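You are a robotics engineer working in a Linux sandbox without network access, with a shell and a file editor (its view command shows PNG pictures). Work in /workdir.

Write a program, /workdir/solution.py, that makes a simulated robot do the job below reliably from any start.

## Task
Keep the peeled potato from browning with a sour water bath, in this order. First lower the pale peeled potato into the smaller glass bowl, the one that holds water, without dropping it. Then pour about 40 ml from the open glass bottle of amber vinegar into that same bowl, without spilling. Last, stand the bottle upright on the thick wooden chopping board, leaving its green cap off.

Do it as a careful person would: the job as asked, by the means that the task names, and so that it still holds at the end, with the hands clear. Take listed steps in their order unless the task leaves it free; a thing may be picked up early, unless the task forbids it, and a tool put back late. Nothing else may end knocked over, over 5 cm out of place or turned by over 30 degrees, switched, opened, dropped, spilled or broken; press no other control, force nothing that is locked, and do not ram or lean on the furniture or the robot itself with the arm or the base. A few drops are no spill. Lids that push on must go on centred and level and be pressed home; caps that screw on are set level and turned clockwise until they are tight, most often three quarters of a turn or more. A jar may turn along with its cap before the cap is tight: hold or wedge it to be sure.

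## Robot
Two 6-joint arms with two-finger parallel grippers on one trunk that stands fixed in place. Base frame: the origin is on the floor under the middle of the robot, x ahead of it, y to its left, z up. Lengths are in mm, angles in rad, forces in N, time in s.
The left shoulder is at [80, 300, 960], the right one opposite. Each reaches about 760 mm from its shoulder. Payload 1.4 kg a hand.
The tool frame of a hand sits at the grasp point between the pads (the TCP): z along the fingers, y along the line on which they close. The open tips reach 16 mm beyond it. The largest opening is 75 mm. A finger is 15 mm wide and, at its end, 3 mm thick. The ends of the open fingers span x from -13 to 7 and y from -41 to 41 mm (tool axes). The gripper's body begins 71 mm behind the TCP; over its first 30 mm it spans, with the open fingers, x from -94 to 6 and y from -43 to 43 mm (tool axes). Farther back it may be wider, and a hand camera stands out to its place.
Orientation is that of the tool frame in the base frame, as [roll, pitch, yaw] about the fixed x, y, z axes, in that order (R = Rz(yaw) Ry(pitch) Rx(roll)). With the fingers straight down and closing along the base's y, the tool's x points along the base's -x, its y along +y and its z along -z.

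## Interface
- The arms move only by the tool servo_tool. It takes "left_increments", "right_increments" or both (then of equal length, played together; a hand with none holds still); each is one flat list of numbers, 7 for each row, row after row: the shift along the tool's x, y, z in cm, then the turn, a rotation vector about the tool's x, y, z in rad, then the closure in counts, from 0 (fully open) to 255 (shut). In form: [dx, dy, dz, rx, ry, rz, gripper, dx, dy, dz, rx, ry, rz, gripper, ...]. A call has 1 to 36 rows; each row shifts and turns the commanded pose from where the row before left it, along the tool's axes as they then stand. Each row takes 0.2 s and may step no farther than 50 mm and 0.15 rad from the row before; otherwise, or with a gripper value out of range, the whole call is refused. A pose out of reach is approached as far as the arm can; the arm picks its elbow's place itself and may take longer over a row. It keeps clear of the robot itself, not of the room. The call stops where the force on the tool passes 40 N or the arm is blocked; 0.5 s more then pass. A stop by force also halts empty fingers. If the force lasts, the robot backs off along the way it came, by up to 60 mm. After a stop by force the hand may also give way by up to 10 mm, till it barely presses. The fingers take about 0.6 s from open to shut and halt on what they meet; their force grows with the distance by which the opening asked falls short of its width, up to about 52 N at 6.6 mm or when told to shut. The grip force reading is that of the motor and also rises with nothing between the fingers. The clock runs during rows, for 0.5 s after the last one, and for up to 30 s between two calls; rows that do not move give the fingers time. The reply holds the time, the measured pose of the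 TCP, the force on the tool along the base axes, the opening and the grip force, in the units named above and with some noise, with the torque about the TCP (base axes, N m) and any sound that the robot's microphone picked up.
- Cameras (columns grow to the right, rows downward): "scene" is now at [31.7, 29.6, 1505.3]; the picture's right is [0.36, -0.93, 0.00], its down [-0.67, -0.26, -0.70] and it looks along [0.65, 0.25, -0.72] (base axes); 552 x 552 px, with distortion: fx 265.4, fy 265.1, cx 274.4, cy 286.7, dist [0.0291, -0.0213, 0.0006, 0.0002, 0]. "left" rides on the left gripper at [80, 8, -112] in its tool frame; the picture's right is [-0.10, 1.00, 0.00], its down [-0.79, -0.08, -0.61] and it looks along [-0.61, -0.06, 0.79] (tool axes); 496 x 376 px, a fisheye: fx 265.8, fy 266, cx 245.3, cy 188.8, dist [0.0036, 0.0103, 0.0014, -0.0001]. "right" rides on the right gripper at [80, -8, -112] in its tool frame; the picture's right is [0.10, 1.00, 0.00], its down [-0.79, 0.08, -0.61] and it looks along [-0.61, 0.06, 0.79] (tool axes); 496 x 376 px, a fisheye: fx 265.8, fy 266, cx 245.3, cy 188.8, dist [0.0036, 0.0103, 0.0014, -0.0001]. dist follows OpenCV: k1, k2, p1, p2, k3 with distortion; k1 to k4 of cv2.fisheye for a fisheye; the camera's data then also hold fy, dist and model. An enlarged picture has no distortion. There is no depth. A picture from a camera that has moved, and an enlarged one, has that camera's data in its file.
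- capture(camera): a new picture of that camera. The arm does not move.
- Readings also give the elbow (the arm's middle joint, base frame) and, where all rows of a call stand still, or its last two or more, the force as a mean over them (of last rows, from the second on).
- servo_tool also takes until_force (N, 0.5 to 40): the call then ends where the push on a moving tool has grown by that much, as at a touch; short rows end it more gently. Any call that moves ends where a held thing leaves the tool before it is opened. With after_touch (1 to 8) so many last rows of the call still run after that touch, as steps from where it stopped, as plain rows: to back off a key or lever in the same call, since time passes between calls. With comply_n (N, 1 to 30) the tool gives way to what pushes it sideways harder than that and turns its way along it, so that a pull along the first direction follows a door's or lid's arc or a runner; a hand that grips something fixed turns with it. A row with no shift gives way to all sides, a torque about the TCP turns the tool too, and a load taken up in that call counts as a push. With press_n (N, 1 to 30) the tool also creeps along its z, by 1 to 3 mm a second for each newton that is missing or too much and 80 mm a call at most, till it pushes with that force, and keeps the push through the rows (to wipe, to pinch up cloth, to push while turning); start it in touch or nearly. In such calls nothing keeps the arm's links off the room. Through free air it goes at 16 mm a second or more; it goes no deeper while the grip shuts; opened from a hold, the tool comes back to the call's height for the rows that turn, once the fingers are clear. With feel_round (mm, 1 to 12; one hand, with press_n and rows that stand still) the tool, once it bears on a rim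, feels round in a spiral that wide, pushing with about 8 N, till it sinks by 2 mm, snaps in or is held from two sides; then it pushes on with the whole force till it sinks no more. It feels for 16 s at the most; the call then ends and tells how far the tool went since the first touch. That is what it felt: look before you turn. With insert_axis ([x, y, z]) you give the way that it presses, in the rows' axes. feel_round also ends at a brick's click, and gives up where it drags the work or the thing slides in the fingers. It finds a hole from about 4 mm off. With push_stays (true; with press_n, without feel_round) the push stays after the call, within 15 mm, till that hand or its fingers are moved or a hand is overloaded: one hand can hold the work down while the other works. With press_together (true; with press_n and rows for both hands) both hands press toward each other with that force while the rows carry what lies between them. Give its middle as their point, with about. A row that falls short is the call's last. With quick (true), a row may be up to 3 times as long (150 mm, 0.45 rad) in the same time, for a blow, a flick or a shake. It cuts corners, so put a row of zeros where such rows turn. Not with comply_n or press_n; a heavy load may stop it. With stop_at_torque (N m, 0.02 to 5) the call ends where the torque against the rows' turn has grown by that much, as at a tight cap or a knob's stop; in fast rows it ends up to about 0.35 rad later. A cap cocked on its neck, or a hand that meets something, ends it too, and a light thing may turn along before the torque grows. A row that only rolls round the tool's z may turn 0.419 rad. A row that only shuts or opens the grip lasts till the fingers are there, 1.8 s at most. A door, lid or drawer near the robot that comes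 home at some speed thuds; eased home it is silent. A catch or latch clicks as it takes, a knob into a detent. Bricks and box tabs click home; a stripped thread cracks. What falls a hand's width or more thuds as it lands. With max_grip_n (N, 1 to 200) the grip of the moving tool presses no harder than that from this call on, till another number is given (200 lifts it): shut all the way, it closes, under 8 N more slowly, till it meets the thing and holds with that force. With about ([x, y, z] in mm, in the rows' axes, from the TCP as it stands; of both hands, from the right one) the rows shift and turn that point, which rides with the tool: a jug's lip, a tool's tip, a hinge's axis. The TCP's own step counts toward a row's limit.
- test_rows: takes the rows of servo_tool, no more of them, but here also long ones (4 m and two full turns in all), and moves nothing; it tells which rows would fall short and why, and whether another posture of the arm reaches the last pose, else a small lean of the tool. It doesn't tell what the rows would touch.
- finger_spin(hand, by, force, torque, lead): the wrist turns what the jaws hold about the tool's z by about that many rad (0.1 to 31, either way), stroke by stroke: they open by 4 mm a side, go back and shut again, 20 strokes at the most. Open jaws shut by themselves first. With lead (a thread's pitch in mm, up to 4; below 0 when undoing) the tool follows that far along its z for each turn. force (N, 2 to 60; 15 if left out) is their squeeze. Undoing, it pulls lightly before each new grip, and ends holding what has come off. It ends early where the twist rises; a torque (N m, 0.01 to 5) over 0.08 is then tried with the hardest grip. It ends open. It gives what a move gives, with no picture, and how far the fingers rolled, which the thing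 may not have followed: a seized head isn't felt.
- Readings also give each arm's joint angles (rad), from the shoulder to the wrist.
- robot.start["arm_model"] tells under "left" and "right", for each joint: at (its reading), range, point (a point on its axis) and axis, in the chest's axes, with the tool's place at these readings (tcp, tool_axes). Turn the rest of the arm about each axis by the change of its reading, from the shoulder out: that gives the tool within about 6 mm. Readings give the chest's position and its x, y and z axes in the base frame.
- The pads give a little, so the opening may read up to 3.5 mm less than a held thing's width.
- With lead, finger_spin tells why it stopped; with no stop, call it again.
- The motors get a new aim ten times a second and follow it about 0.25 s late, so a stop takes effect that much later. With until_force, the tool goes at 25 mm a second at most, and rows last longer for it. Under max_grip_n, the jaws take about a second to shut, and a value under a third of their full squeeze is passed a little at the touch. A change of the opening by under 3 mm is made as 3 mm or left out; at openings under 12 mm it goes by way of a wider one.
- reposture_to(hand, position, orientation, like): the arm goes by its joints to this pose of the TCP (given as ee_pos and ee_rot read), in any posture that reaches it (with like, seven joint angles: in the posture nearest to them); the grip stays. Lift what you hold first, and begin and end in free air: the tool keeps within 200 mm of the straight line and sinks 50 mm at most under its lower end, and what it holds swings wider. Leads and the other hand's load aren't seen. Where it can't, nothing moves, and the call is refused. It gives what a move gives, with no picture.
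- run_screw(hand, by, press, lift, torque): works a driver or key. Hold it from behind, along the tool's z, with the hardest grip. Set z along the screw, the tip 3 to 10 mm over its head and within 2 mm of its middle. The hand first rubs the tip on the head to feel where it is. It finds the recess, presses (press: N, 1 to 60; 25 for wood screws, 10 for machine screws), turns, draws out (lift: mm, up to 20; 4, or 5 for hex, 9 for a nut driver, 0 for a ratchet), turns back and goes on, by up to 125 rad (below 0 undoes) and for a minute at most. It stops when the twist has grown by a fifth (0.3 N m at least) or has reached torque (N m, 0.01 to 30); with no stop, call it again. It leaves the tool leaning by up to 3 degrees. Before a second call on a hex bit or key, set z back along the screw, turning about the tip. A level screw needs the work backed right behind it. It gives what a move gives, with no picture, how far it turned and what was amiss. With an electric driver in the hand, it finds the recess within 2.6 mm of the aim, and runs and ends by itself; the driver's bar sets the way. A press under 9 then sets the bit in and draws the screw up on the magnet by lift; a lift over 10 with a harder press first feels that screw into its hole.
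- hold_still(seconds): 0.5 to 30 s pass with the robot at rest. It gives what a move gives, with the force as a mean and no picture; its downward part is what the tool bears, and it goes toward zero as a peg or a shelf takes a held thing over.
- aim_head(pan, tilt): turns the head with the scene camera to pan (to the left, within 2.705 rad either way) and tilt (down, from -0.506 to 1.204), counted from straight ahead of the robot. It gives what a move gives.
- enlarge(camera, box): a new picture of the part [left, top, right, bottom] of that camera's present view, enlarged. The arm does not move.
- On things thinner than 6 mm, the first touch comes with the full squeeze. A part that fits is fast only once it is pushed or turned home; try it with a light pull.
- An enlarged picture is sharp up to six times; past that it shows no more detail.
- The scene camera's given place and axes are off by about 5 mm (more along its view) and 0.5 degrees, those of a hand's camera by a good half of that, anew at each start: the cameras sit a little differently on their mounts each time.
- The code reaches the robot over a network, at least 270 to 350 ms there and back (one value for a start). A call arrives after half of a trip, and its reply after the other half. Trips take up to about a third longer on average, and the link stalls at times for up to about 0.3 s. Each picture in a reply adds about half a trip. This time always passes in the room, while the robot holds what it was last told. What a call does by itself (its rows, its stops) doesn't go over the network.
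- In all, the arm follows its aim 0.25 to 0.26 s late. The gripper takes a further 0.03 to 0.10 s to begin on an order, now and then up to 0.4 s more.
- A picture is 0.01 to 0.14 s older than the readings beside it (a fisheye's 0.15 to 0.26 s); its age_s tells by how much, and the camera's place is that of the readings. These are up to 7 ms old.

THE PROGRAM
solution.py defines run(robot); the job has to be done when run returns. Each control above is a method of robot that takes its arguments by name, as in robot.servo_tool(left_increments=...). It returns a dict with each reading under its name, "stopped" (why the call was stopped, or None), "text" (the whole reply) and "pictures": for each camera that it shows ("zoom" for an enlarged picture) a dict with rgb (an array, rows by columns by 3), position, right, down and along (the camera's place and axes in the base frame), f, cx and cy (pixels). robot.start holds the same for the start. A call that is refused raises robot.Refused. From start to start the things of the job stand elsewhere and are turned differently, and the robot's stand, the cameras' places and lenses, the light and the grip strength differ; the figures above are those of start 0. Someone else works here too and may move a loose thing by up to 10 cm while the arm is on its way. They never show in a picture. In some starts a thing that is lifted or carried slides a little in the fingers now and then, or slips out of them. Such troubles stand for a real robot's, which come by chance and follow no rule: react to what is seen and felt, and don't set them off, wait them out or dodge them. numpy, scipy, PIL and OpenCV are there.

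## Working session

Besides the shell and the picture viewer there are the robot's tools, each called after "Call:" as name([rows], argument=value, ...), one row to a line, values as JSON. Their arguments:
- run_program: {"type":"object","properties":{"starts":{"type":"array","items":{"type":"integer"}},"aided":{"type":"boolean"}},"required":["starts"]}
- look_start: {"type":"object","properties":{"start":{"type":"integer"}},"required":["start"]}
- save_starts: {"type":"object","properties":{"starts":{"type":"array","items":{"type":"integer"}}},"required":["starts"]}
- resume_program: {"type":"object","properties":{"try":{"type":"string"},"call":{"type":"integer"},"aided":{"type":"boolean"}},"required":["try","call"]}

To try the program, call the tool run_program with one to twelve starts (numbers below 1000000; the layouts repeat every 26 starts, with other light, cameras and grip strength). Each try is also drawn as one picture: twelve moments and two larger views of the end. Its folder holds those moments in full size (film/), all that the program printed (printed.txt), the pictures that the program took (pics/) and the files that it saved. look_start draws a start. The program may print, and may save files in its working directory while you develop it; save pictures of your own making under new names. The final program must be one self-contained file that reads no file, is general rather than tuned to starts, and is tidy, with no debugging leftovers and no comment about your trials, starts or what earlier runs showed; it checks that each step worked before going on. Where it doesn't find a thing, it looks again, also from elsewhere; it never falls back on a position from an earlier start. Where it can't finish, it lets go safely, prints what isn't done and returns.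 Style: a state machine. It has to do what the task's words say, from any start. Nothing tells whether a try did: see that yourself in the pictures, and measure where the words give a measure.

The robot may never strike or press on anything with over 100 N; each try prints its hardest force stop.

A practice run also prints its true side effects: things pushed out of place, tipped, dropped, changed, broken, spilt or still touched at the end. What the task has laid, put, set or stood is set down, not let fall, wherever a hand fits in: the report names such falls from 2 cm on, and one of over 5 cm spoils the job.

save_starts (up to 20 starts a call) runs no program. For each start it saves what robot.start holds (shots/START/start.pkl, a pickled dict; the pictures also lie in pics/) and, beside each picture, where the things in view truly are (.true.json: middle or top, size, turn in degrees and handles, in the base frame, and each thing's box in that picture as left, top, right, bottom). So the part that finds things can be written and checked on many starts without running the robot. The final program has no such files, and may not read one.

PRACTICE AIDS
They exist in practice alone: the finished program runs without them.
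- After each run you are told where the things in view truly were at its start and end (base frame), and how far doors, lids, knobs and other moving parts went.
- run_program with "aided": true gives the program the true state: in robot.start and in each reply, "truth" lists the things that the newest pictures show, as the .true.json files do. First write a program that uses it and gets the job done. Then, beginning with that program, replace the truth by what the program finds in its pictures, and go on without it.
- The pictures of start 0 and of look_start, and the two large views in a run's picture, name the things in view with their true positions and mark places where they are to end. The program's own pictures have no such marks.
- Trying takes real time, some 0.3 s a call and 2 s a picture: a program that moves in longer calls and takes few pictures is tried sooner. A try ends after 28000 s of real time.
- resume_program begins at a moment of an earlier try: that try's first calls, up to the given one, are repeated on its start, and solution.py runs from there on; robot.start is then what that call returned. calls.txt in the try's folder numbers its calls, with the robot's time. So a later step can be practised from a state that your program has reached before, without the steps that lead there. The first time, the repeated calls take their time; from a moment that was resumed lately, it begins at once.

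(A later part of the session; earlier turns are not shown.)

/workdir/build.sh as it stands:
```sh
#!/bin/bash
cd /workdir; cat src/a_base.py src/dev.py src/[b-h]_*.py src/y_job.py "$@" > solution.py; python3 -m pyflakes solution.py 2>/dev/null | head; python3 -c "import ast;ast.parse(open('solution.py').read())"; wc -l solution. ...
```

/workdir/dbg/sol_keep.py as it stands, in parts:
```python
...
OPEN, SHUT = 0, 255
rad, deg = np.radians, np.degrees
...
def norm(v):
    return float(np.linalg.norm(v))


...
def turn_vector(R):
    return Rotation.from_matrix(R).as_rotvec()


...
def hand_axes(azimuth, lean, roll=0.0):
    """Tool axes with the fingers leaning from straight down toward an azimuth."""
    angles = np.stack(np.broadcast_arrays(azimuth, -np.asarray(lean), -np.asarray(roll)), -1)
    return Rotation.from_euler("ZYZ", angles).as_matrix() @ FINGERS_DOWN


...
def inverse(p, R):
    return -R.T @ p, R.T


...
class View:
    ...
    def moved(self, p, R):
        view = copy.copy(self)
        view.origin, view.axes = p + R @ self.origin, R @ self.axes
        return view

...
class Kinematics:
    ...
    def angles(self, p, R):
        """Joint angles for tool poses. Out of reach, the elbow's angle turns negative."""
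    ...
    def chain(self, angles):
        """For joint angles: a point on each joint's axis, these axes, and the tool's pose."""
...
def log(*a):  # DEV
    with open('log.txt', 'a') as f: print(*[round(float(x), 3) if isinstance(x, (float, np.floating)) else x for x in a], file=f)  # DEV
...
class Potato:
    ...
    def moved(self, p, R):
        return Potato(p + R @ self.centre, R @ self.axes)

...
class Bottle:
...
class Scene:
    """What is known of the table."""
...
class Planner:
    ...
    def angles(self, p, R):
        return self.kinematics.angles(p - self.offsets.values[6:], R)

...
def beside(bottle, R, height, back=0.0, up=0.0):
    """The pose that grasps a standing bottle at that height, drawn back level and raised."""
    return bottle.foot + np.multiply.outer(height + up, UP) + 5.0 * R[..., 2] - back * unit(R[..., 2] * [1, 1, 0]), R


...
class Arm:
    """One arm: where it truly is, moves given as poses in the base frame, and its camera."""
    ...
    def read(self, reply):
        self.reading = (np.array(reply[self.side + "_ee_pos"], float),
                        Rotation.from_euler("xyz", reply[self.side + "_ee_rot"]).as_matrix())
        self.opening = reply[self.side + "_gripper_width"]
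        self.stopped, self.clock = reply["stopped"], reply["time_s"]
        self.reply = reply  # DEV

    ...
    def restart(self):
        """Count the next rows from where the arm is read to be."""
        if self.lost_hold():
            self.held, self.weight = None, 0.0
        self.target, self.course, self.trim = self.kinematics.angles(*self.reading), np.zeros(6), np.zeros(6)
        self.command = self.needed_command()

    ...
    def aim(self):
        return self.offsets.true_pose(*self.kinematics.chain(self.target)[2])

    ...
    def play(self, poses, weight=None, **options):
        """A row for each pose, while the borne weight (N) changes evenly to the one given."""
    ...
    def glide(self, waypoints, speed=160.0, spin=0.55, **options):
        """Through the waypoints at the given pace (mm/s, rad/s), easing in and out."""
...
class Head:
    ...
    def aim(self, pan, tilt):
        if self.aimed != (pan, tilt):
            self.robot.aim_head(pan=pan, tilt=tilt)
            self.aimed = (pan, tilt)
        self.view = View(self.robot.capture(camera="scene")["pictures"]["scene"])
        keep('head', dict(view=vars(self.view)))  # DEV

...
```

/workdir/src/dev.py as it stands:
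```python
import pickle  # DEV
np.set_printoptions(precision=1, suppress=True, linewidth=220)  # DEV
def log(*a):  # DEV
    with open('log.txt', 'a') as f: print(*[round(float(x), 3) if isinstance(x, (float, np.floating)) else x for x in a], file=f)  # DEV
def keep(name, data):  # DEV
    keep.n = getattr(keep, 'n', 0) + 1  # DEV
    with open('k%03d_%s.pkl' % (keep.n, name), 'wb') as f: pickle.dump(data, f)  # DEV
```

View /workdir/dbg/a.png

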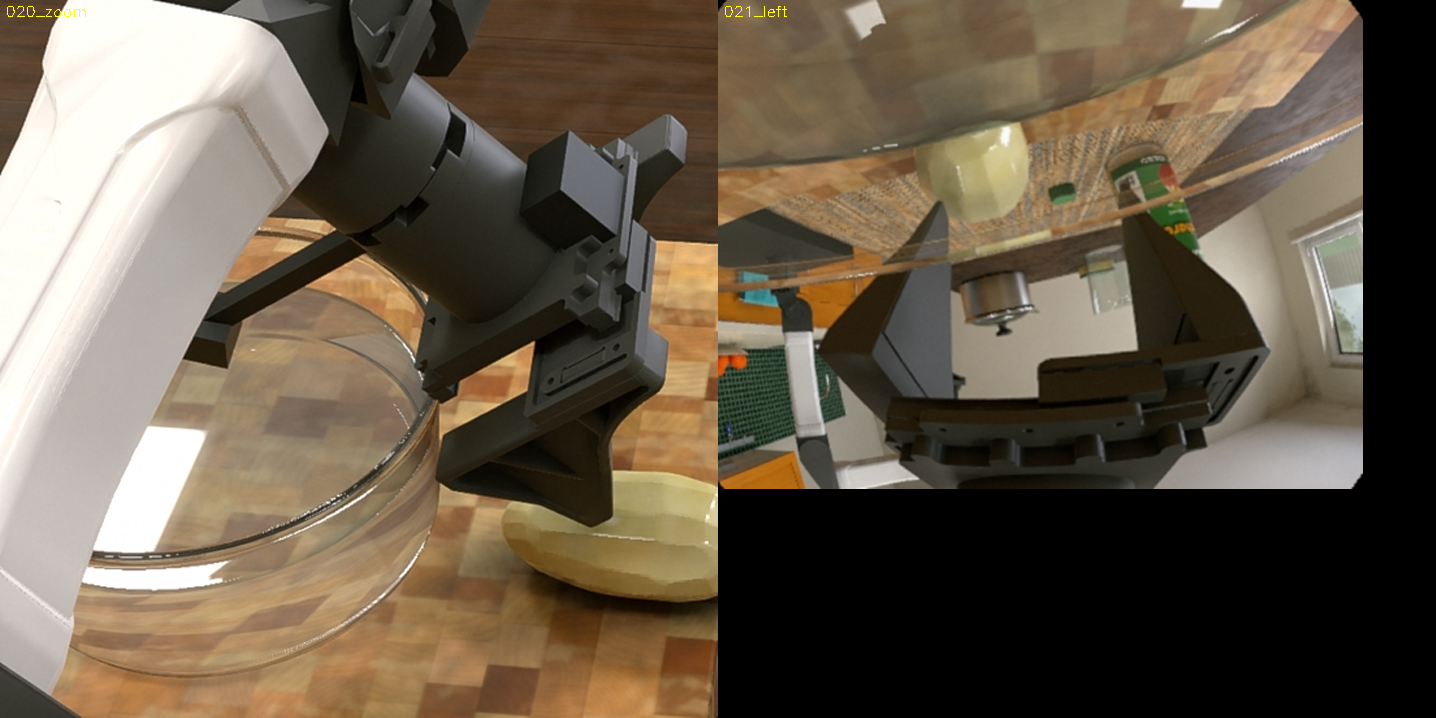

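```bash
cd /workdir; grep -E "^11[2-8] " runs/013_start7/calls.txt; cat > src/x3.py <<'E'


def run(robot):
    A=Arm(robot,'left',Scene()); K=A.kinematics
    J=np.loadtxt('/workdir/runs/013_start7/joints.txt'); r=J[73]
    A.grip=SHUT; A.weight=6.7; A.target=r[3:9].copy(); A.course=r[21:27].copy(); A.trim=r[27:33].copy(); A.command=K.chain(r[15:21])[2]
    b=Bottle([0,0,0.]); A.held=b.moved(*inverse(*beside(b,hand_axes(0.,rad(67)),90.)))
    np.set_printoptions(precision=3,suppress=True,linewidth=220)
    def step(tag,pose,**k):
        try: A.glide([pose],**k); ok=True
        except Setback: ok=False
        p,R=A.reading; c=A.command; o=A.reply
        log('X',tag,'OK ' if ok else 'BLOCKED',p.round(),'d',(c[0]-p).round(),norm(c[0]-p),'a',norm(turn_vector(R.T@c[1])),K.angles(*c)-K.angles(p,R),'cmd-target',K.angles(*c)-A.target,norm(c[0]-A.aim[0]),o['left_contact_force'],o['left_moment'],'reach' in o['text'])
        if not ok:
            A.read(robot.hold_still(seconds=1.0)); A.restart()
        return ok
    step('go',(np.array([430.,380,1230]),hand_axes(0.2,rad(67))))
    for lean in range(71,112,4):
        if not step('lean %d'%lean,(np.array([430.,380,1230+(lean-67)*3.0]),hand_axes(0.2,rad(lean)))): break
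    step('go',(np.array([480.,380,1180]),hand_axes(0.15,rad(67))))
    for x in range(520,720,20):
        if not step('x %d'%x,(np.array([x,330.,1160+(x-520)*0.1]),hand_axes(0.05,rad(72)))): break
E
./build.sh src/x3.py
```

```text
112 228.3 s servo_tool
113 231.1 s servo_tool
114 231.4 s capture
115 234.1 s servo_tool
116 239.9 s servo_tool
117 240.2 s enlarge
118 243.3 s servo_tool
1682 solution.py
```

Call:
resume_program(try="013_start7", call=116)

```text
start 7: the program crashed; ended at 240 s after 0 calls; force stops 0; side effects: vinegar is still touched; picture: runs/020_start7/film.png
truly, at the start (base frame, mm): peeled potato middle [434.0, 141.0, 983.0], turned -84.0 degrees; glass water bowl middle [590.0, 218.0, 1003.0], turned 90.0 degrees; vinegar bottle middle [652.0, -89.0, 1038.0], turned -59.0 degrees; chopping board middle [590.0, 228.0, 940.0], turned 90.0 degrees; woven placemat middle [609.0, -202.0, 921.0], its own corners [[849.0, -398.0, 921.0], [849.0, -8.0, 921.0], [369.0, -9.0, 921.0], [370.0, -395.0, 921.0]], 100% lying open; lid middle [649.0, -180.0, 929.0], turned 90.0 degrees; potato middle [575.0, 607.0, 997.0], turned 33.0 degrees; potato middle [602.0, 555.0, 1008.0], turned -175.0 degrees; potato middle [577.0, 670.0, 976.0], turned 84.0 degrees; saucepan lid middle [492.0, -652.0, 1035.0], turned -70.0 degrees; saucepan middle [520.0, -730.0, 969.0], turned -70.0 degrees; woven placemat middle [609.0, 664.0, 921.0], its own corners [[849.0, 469.0, 921.0], [849.0, 859.0, 921.0], [369.0, 859.0, 921.0], [369.0, 469.0, 921.0]], 100% lying open; large glass bowl middle [642.0, 634.0, 979.0], turned 90.0 degrees
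truly, at the end (base frame, mm): peeled potato middle [579.0, 210.0, 989.0], turned -3.0 degrees; glass water bowl middle [590.0, 218.0, 1003.0], turned 90.0 degrees; vinegar bottle middle [581.0, 369.0, 1179.0], turned -2.0 degrees; chopping board middle [590.0, 228.0, 940.0], turned 90.0 degrees; potato middle [602.0, 555.0, 1008.0], turned -175.0 degrees; potato middle [675.0, 566.0, 992.0], turned 46.0 degrees; saucepan lid middle [492.0, -652.0, 1035.0], turned -70.0 degrees; potato middle [575.0, 607.0, 997.0], turned 33.0 degrees; saucepan middle [520.0, -730.0, 969.0], turned -70.0 degrees; large glass bowl middle [642.0, 634.0, 979.0], turned 90.0 degrees; potato middle [653.0, 656.0, 1003.0], turned -178.0 degrees; potato middle [689.0, 639.0, 954.0], turned 95.0 degrees; woven placemat middle [609.0, 664.0, 921.0], its own corners [[849.0, 469.0, 921.0], [849.0, 859.0, 921.0], [369.0, 859.0, 921.0], [369.0, 469.0, 921.0]], 100% lying open; potato middle [622.0, 723.0, 1022.0], turned -175.0 degrees; potato middle [648.0, 706.0, 976.0], turned -172.0 degrees
Traceback (most recent call last):
  File "solution.py", line 1664, in run
    A=Arm(robot,'left',Scene()); K=A.kinematics
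  File "solution.py", line 1130, in __init__
    self.camera = View(robot.start["pictures"][side]).moved(*inverse(*self.reading))
                       ~~~~~~~~~~~~~~~~~~~~~~~^^^^^^
KeyError: 'left'
```

```bash
cd /workdir; sed -i "s|    A=Arm(robot,'left',Scene()); K=A.kinematics|    robot.start['pictures']=robot.capture(camera='left')['pictures']\n    A=Arm(robot,'left',Scene()); K=A.kinematics|" src/x3.py; ./build.sh src/x3.py
```

```text
1683 solution.py
```

Call:
resume_program(try="013_start7", call=116)

```text
start 7: the program ran to its end; ended at 265 s after 20 calls; force stops 0; side effects: vinegar is still touched; picture: runs/021_start7/film.png
truly, at the start (base frame, mm): peeled potato middle [434.0, 141.0, 983.0], turned -84.0 degrees; glass water bowl middle [590.0, 218.0, 1003.0], turned 90.0 degrees; vinegar bottle middle [652.0, -89.0, 1038.0], turned -59.0 degrees; chopping board middle [590.0, 228.0, 940.0], turned 90.0 degrees; woven placemat middle [609.0, -202.0, 921.0], its own corners [[849.0, -398.0, 921.0], [849.0, -8.0, 921.0], [369.0, -9.0, 921.0], [370.0, -395.0, 921.0]], 100% lying open; lid middle [649.0, -180.0, 929.0], turned 90.0 degrees; potato middle [575.0, 607.0, 997.0], turned 33.0 degrees; potato middle [602.0, 555.0, 1008.0], turned -175.0 degrees; potato middle [577.0, 670.0, 976.0], turned 84.0 degrees; saucepan lid middle [492.0, -652.0, 1035.0], turned -70.0 degrees; saucepan middle [520.0, -730.0, 969.0], turned -70.0 degrees; woven placemat middle [609.0, 664.0, 921.0], its own corners [[849.0, 469.0, 921.0], [849.0, 859.0, 921.0], [369.0, 859.0, 921.0], [369.0, 469.0, 921.0]], 100% lying open; large glass bowl middle [642.0, 634.0, 979.0], turned 90.0 degrees
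truly, at the end (base frame, mm): glass water bowl middle [590.0, 218.0, 1003.0], turned 90.0 degrees; vinegar bottle middle [698.0, 337.0, 1079.0], turned 2.0 degrees; chopping board middle [590.0, 228.0, 940.0], turned 90.0 degrees; potato middle [675.0, 566.0, 992.0], turned 46.0 degrees; potato middle [602.0, 555.0, 1008.0], turned -175.0 degrees; saucepan lid middle [492.0, -652.0, 1035.0], turned -70.0 degrees; potato middle [575.0, 607.0, 997.0], turned 33.0 degrees; saucepan middle [520.0, -730.0, 969.0], turned -70.0 degrees; large glass bowl middle [642.0, 634.0, 979.0], turned 90.0 degrees; potato middle [689.0, 639.0, 954.0], turned 95.0 degrees; potato middle [653.0, 656.0, 1003.0], turned -178.0 degrees; woven placemat middle [609.0, 664.0, 921.0], its own corners [[849.0, 469.0, 921.0], [849.0, 859.0, 921.0], [369.0, 859.0, 921.0], [369.0, 469.0, 921.0]], 100% lying open; potato middle [577.0, 670.0, 976.0], turned 84.0 degrees; potato middle [648.0, 706.0, 976.0], turned -172.0 degrees; potato middle [622.0, 723.0, 1022.0], turned -175.0 degrees
```

```bash
cd /workdir; grep '^X' runs/021_start7/log.txt | cut -c1-260
```

```text
X go OK  [ 429.  380. 1226.] d [-1.  2. 64.] 64.41 a 0.221 [ 0.004 -0.041 -0.055 -0.125  0.005 -0.008] cmd-target [ 0.007 -0.045 -0.043 -0.124  0.002 -0.012] 60.94 [-2.0, 0.1, -13.1] [0.11, -0.21, -0.05] False
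X lean 71 OK  [ 427.  380. 1242.] d [-0.  2. 63.] 62.688 a 0.226 [ 0.007 -0.041 -0.033 -0.152 -0.006 -0.002] cmd-target [ 0.007 -0.045 -0.036 -0.138  0.001 -0.012] 62.372 [4.5, 0.0, -1.0] [0.05, 0.05, 0.02] False
X lean 75 OK  [ 427.  381. 1251.] d [-3. -1. 68.] 68.179 a 0.24 [ 0.002 -0.041 -0.038 -0.16  -0.002 -0.004] cmd-target [ 0.007 -0.045 -0.036 -0.144  0.001 -0.012] 65.209 [3.4, -0.3, 0.7] [0.01, 0.11, 0.02] False
X lean 79 OK  [ 427.  380. 1265.] d [-6. -1. 68.] 68.402 a 0.237 [ 0.005 -0.039 -0.038 -0.161 -0.004 -0.007] cmd-target [ 0.007 -0.045 -0.037 -0.149  0.001 -0.012] 67.87 [0.6, 0.8, -7.2] [0.02, -0.02, -0.04] False
X lean 83 OK  [ 427.  380. 1276.] d [-10.  -1.  71.] 72.026 a 0.253 [ 0.009 -0.044 -0.029 -0.18  -0.007 -0.006] cmd-target [ 0.007 -0.045 -0.038 -0.153  0.001 -0.012] 70.333 [0.1, 0.2, -8.2] [0.05, 0.02, -0.04] False
X lean 87 OK  [ 427.  381. 1288.] d [-14.  -2.  72.] 73.492 a 0.254 [ 0.006 -0.044 -0.029 -0.181 -0.007 -0.006] cmd-target [ 0.007 -0.045 -0.038 -0.156  0.001 -0.012] 72.578 [-0.2, -1.1, -7.3] [0.05, 0.12, 0.06] False
X lean 91 BLOCKED [ 426.  380. 1236.] d [-16.  -3. 137.] 138.143 a 0.481 [ 0.007 -0.066 -0.071 -0.344 -0.007 -0.007] cmd-target [ 0.007 -0.045 -0.039 -0.158  0.001 -0.012] 74.584 [0.1, 0.1, -5.1] [0.0, -0.26, 0.01] False
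X go OK  [ 484.  381. 1176.] d [ 6. -1. 59.] 59.633 a 0.194 [-0.003 -0.032 -0.048 -0.114 -0.005  0.001] cmd-target [-0.003 -0.024 -0.04  -0.129 -0.005  0.006] 56.531 [-5.2, -0.9, -13.7] [0.01, -0.13, -0.02] False
X x 520 OK  [ 523.  330. 1161.] d [ 6. -1. 60.] 60.204 a 0.203 [-0.001 -0.036 -0.026 -0.141 -0.002 -0.01 ] cmd-target [-0.003 -0.027 -0.034 -0.145  0.002 -0.005] 61.239 [-4.4, 2.0, -9.2] [0.01, -0.14, 0.01] False
X x 540 OK  [ 543.  331. 1156.] d [ 5. -2. 71.] 71.044 a 0.222 [-0.004 -0.042 -0.044 -0.136  0.002 -0.012] cmd-target [-0.003 -0.028 -0.042 -0.143  0.003 -0.006] 65.656 [-5.9, 0.5, -13.0] [0.01, -0.08, -0.04] False
X x 560 OK  [ 562.  331. 1163.] d [ 4. -2. 66.] 66.151 a 0.204 [-0.005 -0.036 -0.044 -0.124  0.005 -0.009] cmd-target [-0.003 -0.03  -0.042 -0.137  0.003 -0.006] 65.557 [-3.7, 0.7, -9.5] [0.12, -0.09, -0.06] False
X x 580 OK  [ 583.  331. 1164.] d [ 3. -2. 68.] 68.558 a 0.21 [-0.006 -0.04  -0.041 -0.128  0.008 -0.011] cmd-target [-0.003 -0.032 -0.042 -0.137  0.003 -0.006] 66.83 [-7.6, 0.9, -13.2] [0.09, -0.17, -0.02] False
X x 600 OK  [ 603.  331. 1168.] d [ 2. -2. 68.] 67.979 a 0.211 [-0.005 -0.046 -0.028 -0.138  0.004 -0.011] cmd-target [-0.003 -0.033 -0.042 -0.137  0.003 -0.006] 68.119 [-12.0, -0.6, -15.6] [0.01, -0.19, 0.0] False
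X x 620 OK  [ 623.  332. 1170.] d [ 2. -3. 69.] 69.038 a 0.211 [-0.007 -0.045 -0.03  -0.135  0.009 -0.013] cmd-target [-0.003 -0.035 -0.042 -0.137  0.003 -0.006] 69.401 [-11.5, -0.6, -14.5] [0.06, -0.2, -0.03] False
X x 640 OK  [ 643.  331. 1173.] d [ 0. -3. 70.] 69.694 a 0.208 [-0.006 -0.048 -0.027 -0.132  0.008 -0.012] cmd-target [-0.003 -0.037 -0.041 -0.137  0.003 -0.006] 70.638 [-11.4, -0.3, -15.4] [0.06, -0.2, -0.03] False
X x 660 OK  [ 663.  331. 1177.] d [-1. -2. 69.] 68.837 a 0.208 [-0.006 -0.056 -0.008 -0.144  0.009 -0.013] cmd-target [-0.003 -0.038 -0.041 -0.137  0.003 -0.006] 71.737 [-14.1, 0.1, -16.5] [0.05, -0.23, -0.02] False
X x 680 OK  [ 685.  332. 1178.] d [-4. -3. 71.] 70.755 a 0.214 [-0.006 -0.105  0.084 -0.192  0.008 -0.014] cmd-target [-0.003 -0.04  -0.04  -0.137  0.003 -0.006] 72.364 [-13.2, 0.0, -14.6] [0.07, -0.26, -0.01] False
X x 700 OK  [ 698.  332. 1054.] d [ 8. -4. 37.] 37.791 a 0.128 [-0.007 -0.109  0.154 -0.172  0.005 -0.008] cmd-target [-0.003 -0.041  0.323 -0.137  0.003 -0.006] 81.716 [-7.9, 0.0, -5.1] [0.03, -0.17, -0.01] False
```

```bash
cd /workdir; python3 - <<'E'
s=open('src/x3.py').read()
i=s.index("    step('go',(np.array([430.")
s=s[:i].replace("try: A.glide([pose],**k)","try: (A.play(pose) if isinstance(pose,list) else A.glide([pose],**k))")+'''    P=lambda lean:(np.array([430.,380,1230+(lean-67)*3.0]),hand_axes(0.2,rad(lean)))
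    step('go',P(67))
    step('through',[P(l) for l in [72,77,82,87,92,97,102,107]+[110]*12+[107,102,97,92,87,82,77,72,67,62]])
    step('go',P(80))
    for lean in np.arange(82,112,1.5):
        if not step('lean %.1f'%lean,P(lean)): break
    step('go',P(67))
    step('from above',[P(l) for l in [72,77,82,87,92,97,102,107,110,110,107,104,101,99,98]])
    step('go',P(67))
    for x in range(560,700,20):
        step('low',(np.array([x,330.,1120]),hand_axes(0.05,rad(74))))
        if not step('x %d'%x,(np.array([x-25,330.,1160]),hand_axes(0.05,rad(74))),speed=50.): break
'''
open('src/x3.py','w').write(s)
E
./build.sh src/x3.py
```

```text
1689 solution.py
```

Call:
resume_program(try="013_start7", call=116)

```text
start 7: the program ran to its end; ended at 281 s after 18 calls; force stops 0; side effects: vinegar is still touched; picture: runs/022_start7/film.png
truly, at the start (base frame, mm): peeled potato middle [434.0, 141.0, 983.0], turned -84.0 degrees; glass water bowl middle [590.0, 218.0, 1003.0], turned 90.0 degrees; vinegar bottle middle [652.0, -89.0, 1038.0], turned -59.0 degrees; chopping board middle [590.0, 228.0, 940.0], turned 90.0 degrees; woven placemat middle [609.0, -202.0, 921.0], its own corners [[849.0, -398.0, 921.0], [849.0, -8.0, 921.0], [369.0, -9.0, 921.0], [370.0, -395.0, 921.0]], 100% lying open; lid middle [649.0, -180.0, 929.0], turned 90.0 degrees; potato middle [575.0, 607.0, 997.0], turned 33.0 degrees; potato middle [602.0, 555.0, 1008.0], turned -175.0 degrees; potato middle [577.0, 670.0, 976.0], turned 84.0 degrees; saucepan lid middle [492.0, -652.0, 1035.0], turned -70.0 degrees; saucepan middle [520.0, -730.0, 969.0], turned -70.0 degrees; woven placemat middle [609.0, 664.0, 921.0], its own corners [[849.0, 469.0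, 921.0], [849.0, 859.0, 921.0], [369.0, 859.0, 921.0], [369.0, 469.0, 921.0]], 100% lying open; large glass bowl middle [642.0, 634.0, 979.0], turned 90.0 degrees
truly, at the end (base frame, mm): glass water bowl middle [590.0, 218.0, 1003.0], turned 90.0 degrees; vinegar bottle middle [591.0, 335.0, 1161.0], turned 1.0 degrees; chopping board middle [590.0, 228.0, 940.0], turned 90.0 degrees; potato middle [602.0, 555.0, 1008.0], turned -175.0 degrees; saucepan lid middle [492.0, -652.0, 1035.0], turned -70.0 degrees; potato middle [675.0, 566.0, 992.0], turned 46.0 degrees; potato middle [575.0, 607.0, 997.0], turned 33.0 degrees; saucepan middle [520.0, -730.0, 969.0], turned -70.0 degrees; large glass bowl middle [642.0, 634.0, 979.0], turned 90.0 degrees; potato middle [653.0, 656.0, 1003.0], turned -178.0 degrees; woven placemat middle [609.0, 664.0, 921.0], its own corners [[849.0, 469.0, 921.0], [849.0, 859.0, 921.0], [369.0, 859.0, 921.0], [369.0, 469.0, 921.0]], 100% lying open; potato middle [622.0, 723.0, 1022.0], turned -175.0 degrees
```

```bash
cd /workdir; grep '^X' runs/022_start7/log.txt | cut -c1-260 | sed 's/cmd-target.*\] \([0-9.]*\) \[/ \1 [/'; grep -h 'stopped in row' runs/022_start7/log.txt | sed 's/.*stopped in/stopped in/'
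```

```text
X go OK  [ 428.  380. 1229.] d [-0.  2. 62.] 62.317 a 0.214 [ 0.008 -0.037 -0.054 -0.122 -0.002 -0.012]  60.94 [1.3, 0.2, -7.0] [0.1, -0.15, -0.02] False
X through OK  [ 427.  382. 1209.] d [10.  2. 55.] 56.301 a 0.201 [ 0.001 -0.021 -0.056 -0.123 -0.006  0.005]  50.264 [0.9, 0.3, -7.1] [0.0, 0.01, 0.05] False
X go OK  [ 427.  382. 1268.] d [-7. -2. 68.] 68.695 a 0.244 [ 0.004 -0.044 -0.028 -0.173 -0.008 -0.008]  68.506 [-1.2, -0.8, -6.9] [0.07, -0.02, 0.04] False
X lean 82.0 BLOCKED [ 419.  379. 1216.] d [ -1.  -0. 128.] 128.166 a 0.464 [ 0.002 -0.068 -0.064 -0.333 -0.002 -0.008]  69.738 [0.7, 1.4, -4.5] [-0.02, -0.08, -0.03] False
X go OK  [ 435.  382. 1226.] d [ 2. -1. 55.] 55.08 a 0.188 [-0.001 -0.029 -0.051 -0.108 -0.003 -0.   ]  51.408 [-3.0, 0.0, -13.3] [0.0, -0.14, -0.01] False
X from above OK  [ 436.  379. 1318.] d [-22.  -3.  70.] 73.255 a 0.222 [ 0.005 -0.028 -0.06  -0.134 -0.002 -0.005]  66.809 [-1.7, -0.4, -9.5] [-0.01, -0.13, -0.01] False
X go OK  [ 433.  380. 1226.] d [ 4.  1. 54.] 54.609 a 0.187 [ 0.002 -0.022 -0.055 -0.11  -0.006  0.003]  51.408 [-3.2, 0.8, -12.9] [0.02, -0.15, -0.01] False
X low OK  [ 564.  333. 1137.] d [ 6. -4. 48.] 48.425 a 0.166 [-0.005 -0.026 -0.012 -0.127 -0.011 -0.002]  65.868 [0.1, 0.4, -0.6] [-0.05, 0.22, 0.06] False
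X x 560 OK  [ 540.  331. 1156.] d [-4. -2. 78.] 78.171 a 0.229 [-0.001 -0.065 -0.043 -0.121 -0.007  0.   ]  74.268 [0.2, -0.2, -10.9] [0.02, -0.19, 0.06] False
X low OK  [ 584.  331. 1138.] d [ 5. -2. 52.] 52.655 a 0.172 [-0.003 -0.028 -0.019 -0.124 -0.003 -0.008]  71.146 [-5.1, 0.7, -5.7] [-0.03, 0.15, -0.12] False
X x 580 OK  [ 560.  330. 1156.] d [-4. -1. 80.] 80.309 a 0.228 [ 0.002 -0.063 -0.049 -0.116 -0.008 -0.007]  76.015 [-0.6, 0.1, -10.6] [0.04, -0.15, 0.02] False
X low OK  [ 604.  332. 1138.] d [ 5. -3. 54.] 54.048 a 0.174 [-0.006 -0.029 -0.02  -0.125  0.004 -0.006]  72.57 [-6.0, 0.5, -7.7] [-0.04, 0.0, -0.03] False
X x 600 OK  [ 580.  330. 1156.] d [-5. -1. 82.] 81.749 a 0.232 [ 0.    -0.068 -0.041 -0.124 -0.003 -0.004]  77.804 [0.1, -0.5, -9.9] [0.03, -0.16, 0.01] False
X low OK  [ 623.  331. 1138.] d [ 5. -2. 56.] 56.133 a 0.183 [-0.003 -0.033 -0.013 -0.138 -0.001 -0.006]  74.044 [-6.5, 1.0, -4.1] [-0.02, 0.21, -0.07] False
X x 620 BLOCKED [ 594.  331. 1135.] d [  0.  -2. 105.] 104.64 a 0.311 [ 0.001 -0.08  -0.045 -0.186 -0.013 -0.001]  79.629 [-1.6, -0.2, -2.1] [-0.06, -0.09, -0.01] False
stopped in row 1 (left hand): the arm was blocked; the commanded pose is now the measured one
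stopped in row 7 (left hand): the arm was blocked; the commanded pose is now the measured one
```

```bash
cd /workdir; cat > src/x3.py <<'E'


def run(robot):
    import re
    A=Arm(robot,'left',Scene()); K=A.kinematics
    np.set_printoptions(precision=3,suppress=True,linewidth=220)
    log('mine',K.angles(*A.reading),robot.start['left_joint angles'])
    def test(qs):
        cmds=[A.reading]+[K.chain(np.array(q))[2] for q in qs]
        rows=[[*(R0.T@(p1-p0)/10),*turn_vector(R0.T@R1),0] for (p0,R0),(p1,R1) in zip(cmds,cmds[1:])]
        o=robot.test_rows(left_increments=[float(v) for r in rows for v in r])
        return o['text']
    for q1,total,sw,ro in ((0,1.8,0,0),(-0.7,1.8,0,0),(0,2.0,0,0),(0,2.5,0,0),(0,2.8,0,0),(-0.2,2.7,-0.6,1.2),(-0.2,2.6,0.6,-1.2)):
        es=np.arange(0.7,-0.01,-0.04)
        qs=[[q1,1.15-e/2,e,total-1.15-e/2,sw,ro] for e in es]
        log('T',q1,total,sw,ro,test(qs)[:420])
    for sw,ro in ((-0.6,1.2),(0,0),(-1.0,1.5),(1.0,1.5),(-1.0,0),(0.8,-1.0)):
        qs=[[0,0.3,0.9,w,sw,ro] for w in np.arange(1.2,1.9,0.05)]
        log('W',sw,ro,test(qs)[:420])
E
./build.sh src/x3.py; cat t17.py
```

```text
1679 solution.py
import numpy as np,sys,glob
np.set_printoptions(precision=1,suppress=True,linewidth=200)
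for run in sys.argv[1:]:
  D=np.loadtxt(f'runs/{run}/joints.txt'); side,n,w=D[:,:3].T; T,M,C,co,tr=np.split(D[:,3:],5,1)
  for sd in (1,-1):
   for name,sel in (('free',w<3),('load',w>3)):
    s=sel&(side==sd)&(n>2)
    if s.sum()<4: continue
    e=1000*(M-T-tr)[s]-1000*float(0)*co[s]; out=[]
    for j in range(6):
        A=np.c_[np.ones(s.sum()),co[s,j]]; x=np.linalg.lstsq(A,e[:,j],rcond=None)[0]; out.append('%4.0f%+4.0fc ±%2.0f'%(x[0],x[1],np.std(e[:,j]-A@x)))
    print(run,sd,name,s.sum(),' | '.join(out))
```

Call:
resume_program(try="013_start19", call=0)

```text
refused: call: 1 to 102 in that try
```

```bash
cd /workdir; cat runs/023_start19/log.txt | cut -c1-420
```

```text
cat: runs/023_start19/log.txt: No such file or directory
```

Call:
resume_program(try="013_start19", call=1)

```text
start 19: the program crashed; ended at 3 s after 0 calls; force stops 0; side effects: left placemat is still touched; picture: runs/023_start19/film.png
truly, at the start (base frame, mm): peeled potato middle [618.0, 74.0, 983.0], turned -172.0 degrees; glass water bowl middle [590.0, 218.0, 1003.0], turned 90.0 degrees; vinegar bottle middle [610.0, -109.0, 1038.0], turned 17.0 degrees; chopping board middle [590.0, 228.0, 940.0], turned 90.0 degrees; woven placemat middle [609.0, -202.0, 921.0], its own corners [[849.0, -398.0, 921.0], [849.0, -8.0, 921.0], [369.0, -8.0, 921.0], [372.0, -394.0, 921.0]], 100% lying open; lid middle [649.0, -180.0, 929.0], turned 90.0 degrees; potato middle [575.0, 607.0, 997.0], turned 33.0 degrees; potato middle [602.0, 555.0, 1008.0], turned -175.0 degrees; potato middle [577.0, 670.0, 976.0], turned 84.0 degrees; saucepan lid middle [492.0, -652.0, 1035.0], turned -70.0 degrees; saucepan middle [520.0, -730.0, 969.0], turned -70.0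 degrees; woven placemat middle [609.0, 664.0, 921.0], its own corners [[849.0, 469.0, 921.0], [849.0, 859.0, 921.0], [369.0, 859.0, 921.0], [369.0, 469.0, 921.0]], 100% lying open; large glass bowl middle [642.0, 634.0, 979.0], turned 90.0 degrees
truly, at the end (base frame, mm): peeled potato middle [618.0, 74.0, 983.0], turned -172.0 degrees; glass water bowl middle [590.0, 218.0, 1003.0], turned 90.0 degrees; vinegar bottle middle [610.0, -109.0, 1038.0], turned 17.0 degrees; chopping board middle [590.0, 228.0, 940.0], turned 90.0 degrees; woven placemat middle [609.0, -202.0, 921.0], its own corners [[849.0, -398.0, 921.0], [849.0, -8.0, 921.0], [369.0, -8.0, 921.0], [372.0, -394.0, 921.0]], 100% lying open; potato middle [575.0, 607.0, 997.0], turned 33.0 degrees; potato middle [602.0, 555.0, 1008.0], turned -175.0 degrees; lid middle [649.0, -180.0, 929.0], turned 90.0 degrees; potato middle [577.0, 670.0, 976.0], turned 84.0 degrees; saucepan lid middle [492.0, -652.0, 1035.0], turned -70.0 degrees; woven placemat middle [609.0, 664.0, 921.0], its own corners [[849.0, 469.0, 921.0], [849.0, 859.0, 921.0], [369.0, 859.0, 921.0], [369.0, 469.0, 921.0]], 100% lying open; large glass bowl middle [642.0, 634.0, 979.0], turned 90.0 degrees; saucepan middle [520.0, -730.0, 969.0], turned -70.0 degrees; potato middle [675.0, 566.0, 992.0], turned 46.0 degrees; potato middle [653.0, 656.0, 1003.0], turned -178.0 degrees; potato middle [622.0, 723.0, 1022.0], turned -175.0 degrees
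Traceback (most recent call last):
  File "solution.py", line 1665, in run
    A=Arm(robot,'left',Scene()); K=A.kinematics
  File "solution.py", line 1130, in __init__
    self.camera = View(robot.start["pictures"][side]).moved(*inverse(*self.reading))
                       ~~~~~~~~~~~~~~~~~~~~~~~^^^^^^
KeyError: 'left'
```

```bash
cd /workdir; sed -i "s|    A=Arm(robot,'left',Scene()); K=A.kinematics|    robot.start['pictures']=robot.capture(camera='left')['pictures']\n    log(robot.start['right_ee_pos'],robot.start['right_ee_rot'])\n    A=Arm(robot,'left',Scene()); K=A.kinematics|" src/x3.py; ./build.sh src/x3.py
```

```text
1681 solution.py
```

Call:
resume_program(try="013_start19", call=1)

```text
start 19: the program ran to its end; ended at 8 s after 14 calls; force stops 0; side effects: left placemat is still touched; picture: runs/024_start19/film.png
truly, at the start (base frame, mm): peeled potato middle [618.0, 74.0, 983.0], turned -172.0 degrees; glass water bowl middle [590.0, 218.0, 1003.0], turned 90.0 degrees; vinegar bottle middle [610.0, -109.0, 1038.0], turned 17.0 degrees; chopping board middle [590.0, 228.0, 940.0], turned 90.0 degrees; woven placemat middle [609.0, -202.0, 921.0], its own corners [[849.0, -398.0, 921.0], [849.0, -8.0, 921.0], [369.0, -8.0, 921.0], [372.0, -394.0, 921.0]], 100% lying open; lid middle [649.0, -180.0, 929.0], turned 90.0 degrees; potato middle [575.0, 607.0, 997.0], turned 33.0 degrees; potato middle [602.0, 555.0, 1008.0], turned -175.0 degrees; potato middle [577.0, 670.0, 976.0], turned 84.0 degrees; saucepan lid middle [492.0, -652.0, 1035.0], turned -70.0 degrees; saucepan middle [520.0, -730.0, 969.0], turned -70.0 degrees; woven placemat middle [609.0, 664.0, 921.0], its own corners [[849.0, 469.0, 921.0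], [849.0, 859.0, 921.0], [369.0, 859.0, 921.0], [369.0, 469.0, 921.0]], 100% lying open; large glass bowl middle [642.0, 634.0, 979.0], turned 90.0 degrees
truly, at the end (base frame, mm): peeled potato middle [618.0, 74.0, 983.0], turned -172.0 degrees; glass water bowl middle [590.0, 218.0, 1003.0], turned 90.0 degrees; vinegar bottle middle [610.0, -109.0, 1038.0], turned 17.0 degrees; chopping board middle [590.0, 228.0, 940.0], turned 90.0 degrees; woven placemat middle [609.0, -202.0, 921.0], its own corners [[849.0, -398.0, 921.0], [849.0, -8.0, 921.0], [369.0, -8.0, 921.0], [372.0, -394.0, 921.0]], 100% lying open; potato middle [575.0, 607.0, 997.0], turned 33.0 degrees; potato middle [602.0, 555.0, 1008.0], turned -175.0 degrees; lid middle [649.0, -180.0, 929.0], turned 90.0 degrees; potato middle [577.0, 670.0, 976.0], turned 84.0 degrees; saucepan lid middle [492.0, -652.0, 1035.0], turned -70.0 degrees; woven placemat middle [609.0, 664.0, 921.0], its own corners [[849.0, 469.0, 921.0], [849.0, 859.0, 921.0], [369.0, 859.0, 921.0], [369.0, 469.0, 921.0]], 100% lying open; large glass bowl middle [642.0, 634.0, 979.0], turned 90.0 degrees; saucepan middle [520.0, -730.0, 969.0], turned -70.0 degrees; potato middle [675.0, 566.0, 992.0], turned 46.0 degrees; potato middle [653.0, 656.0, 1003.0], turned -178.0 degrees; potato middle [622.0, 723.0, 1022.0], turned -175.0 degrees
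```

```bash
cd /workdir; cat runs/024_start19/log.txt | cut -c1-420; head -4 runs/013_start19/log.txt
```

```text
[308.5, -302.1, 890.3] [-3.135, 0.019, 3.138]
mine [ 0.722 -0.064  1.309  1.593 -0.039  0.118] [-0.723, -0.065, 0.0, 1.55, 1.353, 1.531, -0.119]
T 0 1.8 0 0 every row is in reach
T -0.7 1.8 0 0 every row is in reach
T 0 2.0 0 0 every row is in reach
T 0 2.5 0 0 every row is in reach
T 0 2.8 0 0 every row is in reach
T -0.2 2.7 -0.6 1.2 every row is in reach
T -0.2 2.6 0.6 -1.2 every row is in reach
W -0.6 1.2 left hand would fall short: row 14 (row 14: joint 4 at its end (1 is at the shoulder); short by 12.0 mm and 0.052 rad; no clear posture reaches the last pose from here; it does with the tool turned by [0.227, -0.087, 0.087] rad about the base axes)
W 0 0 left hand would fall short: row 13, 14 (row 13: joint 4 at its end (1 is at the shoulder); short by 4.0 mm and 0.017 rad; no clear posture reaches the last pose from here; it does with the tool turned by [0.192, -0.175, 0.017] rad about the base axes)
W -1.0 1.5 left hand would fall short: row 14 (row 14: joint 4 at its end (1 is at the shoulder); short by 8.0 mm and 0.052 rad; no clear posture reaches the last pose from here; it does with the tool turned by [0.192, -0.087, 0.157] rad about the base axes)
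W 1.0 1.5 left hand would fall short: row 14 (row 14: joint 4 at its end (1 is at the shoulder); short by 6.0 mm and 0.052 rad; no clear posture reaches the last pose from here; it does with the tool turned by [0.209, -0.087, -0.122] rad about the base axes)
W -1.0 0 left hand would fall short: row 14 (row 14: joint 4 at its end (1 is at the shoulder); short by 9.0 mm and 0.052 rad; no clear posture reaches the last pose from here; it does with the tool turned by [0.175, -0.105, 0.175] rad about the base axes)
W 0.8 -1.0 left hand would fall short: row 13, 14 (row 13: joint 4 at its end (1 is at the shoulder); short by 4.0 mm and 0.017 rad; no clear posture reaches the last pose from here; it does with the tool turned by [-0.122, -0.157, -0.175] rad about the base axes)
STATE clear_view
  move l 9 [ 265.2  479.2 1061.7] err [ 0.2 -0.8  1.7] [ 0.2 -0.4 -0.1] w 75.0 t 2.6
  move r 13 [ 264.9 -480.  1057.1] err [-0.1  0.  -2.9] [0.4 0.6 0.2] w 75.0 t 6.0
STATE survey
```

```bash
cd /workdir; cat > src/x3.py <<'E'


def run(robot):
    robot.start['pictures']=robot.capture(camera='left')['pictures']
    A=Arm(robot,'left',Scene()); K=A.kinematics
    J=np.loadtxt('/workdir/runs/013_start19/joints.txt')
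    r=[x for x in J if x[2]==6.7][0]
    cmd=list(K.chain(r[15:21])[2])
    np.set_printoptions(precision=3,suppress=True,linewidth=220)
    log('mine',K.angles(*A.reading),robot.start['left_joint angles'],'cmd',r[15:21],K.lengths)
    for dp in ([0,0,5],[4,-3,0]):
        row=[*(cmd[1].T@np.array(dp,float)/10),0,0,0,255]
        for n in (2,4,6,8,12):
            log(dp,n,K.angles(cmd[0]+np.array(dp)*n,cmd[1])[2],robot.test_rows(left_increments=[float(x) for x in row]*n)['text'][:260])
E
./build.sh src/x3.py
```

```text
1674 solution.py
```

Call:
resume_program(try="013_start19", call=58)

```text
start 19: the program ran to its end; ended at 118 s after 11 calls; force stops 0; side effects: vinegar is still touched; picture: runs/025_start19/film.png
truly, at the start (base frame, mm): peeled potato middle [618.0, 74.0, 983.0], turned -172.0 degrees; glass water bowl middle [590.0, 218.0, 1003.0], turned 90.0 degrees; vinegar bottle middle [610.0, -109.0, 1038.0], turned 17.0 degrees; chopping board middle [590.0, 228.0, 940.0], turned 90.0 degrees; woven placemat middle [609.0, -202.0, 921.0], its own corners [[849.0, -398.0, 921.0], [849.0, -8.0, 921.0], [369.0, -8.0, 921.0], [372.0, -394.0, 921.0]], 100% lying open; lid middle [649.0, -180.0, 929.0], turned 90.0 degrees; potato middle [575.0, 607.0, 997.0], turned 33.0 degrees; potato middle [602.0, 555.0, 1008.0], turned -175.0 degrees; potato middle [577.0, 670.0, 976.0], turned 84.0 degrees; saucepan lid middle [492.0, -652.0, 1035.0], turned -70.0 degrees; saucepan middle [520.0, -730.0, 969.0], turned -70.0 degrees; woven placemat middle [609.0, 664.0, 921.0], its own corners [[849.0, 469.0, 921.0], [849.0, 859.0, 921.0], [369.0, 859.0, 921.0], [369.0, 469.0, 921.0]], 100% lying open; large glass bowl middle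 [642.0, 634.0, 979.0], turned 90.0 degrees
truly, at the end (base frame, mm): glass water bowl middle [590.0, 218.0, 1003.0], turned 90.0 degrees; vinegar bottle middle [611.0, -110.0, 1039.0], turned 17.0 degrees; chopping board middle [590.0, 228.0, 940.0], turned 90.0 degrees; lid middle [649.0, -180.0, 929.0], turned 90.0 degrees; woven placemat middle [609.0, -202.0, 921.0], its own corners [[849.0, -398.0, 921.0], [849.0, -8.0, 921.0], [369.0, -8.0, 921.0], [371.0, -395.0, 921.0]], 100% lying open; saucepan lid middle [492.0, -652.0, 1035.0], turned -70.0 degrees; saucepan middle [520.0, -730.0, 969.0], turned -70.0 degrees
```

```bash
cd /workdir; cat runs/025_start19/log.txt | cut -c1-300
```

```text
mine [-0.678  0.975  0.436  0.515  0.229 -0.121] [0.679, 0.974, 0.0, 0.677, 0.274, 1.799, 0.12] cmd [-0.677  0.938  0.383  0.408  0.231 -0.121] [263.973 252.229  74.075]
[0, 0, 5] 2 0.28 every row is in reach
[0, 0, 5] 4 0.088 every row is in reach
[0, 0, 5] 6 -0.033 left hand would fall short: row 6 (row 6: the arm is stretched; short by 5.0 mm and 0.0 rad; no clear posture reaches the last pose from here; it does with the tool turned by [-0.209, -0.471, 0.052] rad about the base axes)
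[0, 0, 5] 8 -0.071 left hand would fall short: row 6 (row 6: the arm is stretched; short by 5.0 mm and 0.0 rad; no clear posture reaches the last pose from here; it does with the tool turned by [-0.209, -0.471, 0.052] rad about the base axes)
[0, 0, 5] 12 -0.151 left hand would fall short: row 6, 9, 11 (row 6: the arm is stretched; short by 5.0 mm and 0.0 rad; no clear posture reaches the last pose from here; it does with the tool turned by [-0.209, -0.471, 0.052] rad about the base axes)
[4, -3, 0] 2 0.079 every row is in reach
[4, -3, 0] 4 -0.068 left hand would fall short: row 3, 4 (row 3: the arm is stretched; short by 4.0 mm and 0.0 rad; no clear posture reaches the last pose from here; it does with the tool turned by [-0.209, -0.471, 0.052] rad about the base axes)
[4, -3, 0] 6 -0.14 left hand would fall short: row 3, 4, 5, 6 (row 3: the arm is stretched; short by 4.0 mm and 0.0 rad; no clear posture reaches the last pose from here; it does with the tool turned by [-0.209, -0.471, 0.052] rad about the base axes)
[4, -3, 0] 8 -0.214 left hand would fall short: row 3, 4, 5, 6, 7, 8 (row 3: the arm is stretched; short by 4.0 mm and 0.0 rad; no clear posture reaches the last pose from here)
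[4, -3, 0] 12 -0.366 left hand would fall short: row 3, 4, 5, 6, 7, 8, 9, 10, 11, 12 (row 3: the arm is stretched; short by 4.0 mm and 0.0 rad; no clear posture reaches the last pose from here)
```

```bash
cd /workdir; cat > t24.py <<'E'
import numpy as np,sys,glob
np.set_printoptions(precision=1,suppress=True,linewidth=200)
F=np.array([0.003, 0.010, 0.004, 0.004, 0.003, 0.006])
for run,last in (('012_start2',99),('013_start0',99),('013_start1',99),('013_start7',76),('013_start10',23),('013_start19',36)):
  D=np.loadtxt(f'runs/{run}/joints.txt')[:last]; side,n,w=D[:,:3].T; T,M,C,co,tr=np.split(D[:,3:],5,1)
  sag=T+co*F+tr-C; moved=np.zeros_like(T)
  for sd in (1,-1):
    i=np.where(side==sd)[0]; moved[i[1:]]=np.diff(T[i],axis=0)
  for name,sel in (('free',w<3),('load',w>3)):
    s=sel&(side==1)&(n>2)&(np.abs(tr).max(1)<.04); out=[]
    if s.sum()<5: continue
    for j in range(6):
        k=s&(np.abs(moved[:,j])>0.03); e=1000*(C-M+sag)[k,j]
        up,dn=e[co[k,j]<-.9],e[co[k,j]>.9]
        out.append('%4.0f..%4.0f(%d,%d)'%(np.median(up) if len(up) else np.nan,np.median(dn) if len(dn) else np.nan,len(up),len(dn)))
    print(run[4:].ljust(8),name,' | '.join(out), 'sag',1000*np.median(sag[s],0))
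E
python3 t24.py 2>/dev/null; grep -E 'sight|bottle \[' runs/013_start10/log.txt | head
```

```text
start2   free   -1..   6(9,9) |  -14..  10(4,18) |    3..   9(12,9) |  -16..  -5(7,13) |   -6..   7(3,9) |    5..   9(5,6) sag [ 0.  0.  0.  0.  0. -0.]
start2   load   -1..   6(8,8) |  -16..  10(8,4) |  -14..  10(7,13) |  -31..  -3(13,9) |   -9..   0(7,10) |    1..  16(7,11) sag [  0.   41.5  35.7 120.6 -17.5 -26.6]
start0   free   -4..   4(4,5) |   -8..   9(3,10) |   -7..   9(9,4) |   -6..   8(8,5) |   -6..   6(4,3) |   -2..   3(2,5) sag [-0. -0. -0.  0.  0. -0.]
start0   load   -2..   7(11,10) |  -18..  10(9,6) |  -14..  10(10,16) |  -15..   9(16,11) |   -9..   2(9,13) |   -2..   9(10,14) sag [  0.   37.9  37.2 135.  -10.7 -27. ]
start1   free   -0..   4(5,5) |   -8..   6(6,12) |   -5..  12(13,6) |  -16..  -0(6,10) |   -5..   2(2,5) |   -1..   5(6,5) sag [ 0. -0.  0. -0.  0.  0.]
start1   load   -3..   5(11,11) |  -18..   5(13,7) |  -10..  12(13,18) |  -27..  -7(18,14) |   -9..   3(11,12) |   -1..  13(11,15) sag [ -0.   41.8  34.6 110.9 -19.3 -26.3]
start7   free   -4..   7(7,4) |   -8..   7(3,13) |  -12..   4(13,11) |   -1..  13(14,8) |  -11..   6(3,4) |   -5..   9(7,6) sag [ 0.  0. -0.  0.  0. -0.]
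start7   load   -4..   6(1,1) |  -17..  12(2,2) |  -24.. nan(3,0) |  nan..  16(0,3) |   -8.. nan(2,0) |  nan..   5(0,2) sag [  0.   42.5  37.5 137.7  -0.6  -1. ]
start10  free   -0..   5(2,2) |   -6..  15(3,5) |   -5..  18(6,4) |   -8..  19(5,3) |   -6..   2(1,2) |   -2..   5(2,2) sag [-0.  0. -0.  0.  0.  0.]
start19  free   -5..   4(4,6) |  -19..  13(1,8) |  -19..   1(6,5) |   -1..  14(6,5) |   -7..   8(6,3) |   -7..   6(4,3) sag [-0. -0.  0.  0.  0.  0.]
bottle [ 720.9 -109.6  919.3] 0.881 0.896 0.727
bottle [ 721.6 -109.7  918.5] 0.902 0.901 0.728
sight [ 7.3  4.8 17.2] [-1.6 -0.5] 0.449 0.77
sight [0.  0.6 1.1] [ 0.1 -0.3] 0.0 0.553
bottle [ 411.4 -122.3  921.7] 1.022 0.873 0.642
sight [-0.1  2.6 14.6] [0.1 0.2] 0.499 0.694
sight [0.6 0.5 2.3] [-0.2 -0.2] 0.0 0.671
first sighting [-0.8 -5.8  5.3] [-0.1  0.1  0.3]
bottle [473.5 371.3 958.8] 0.96 0.942 0.587
```

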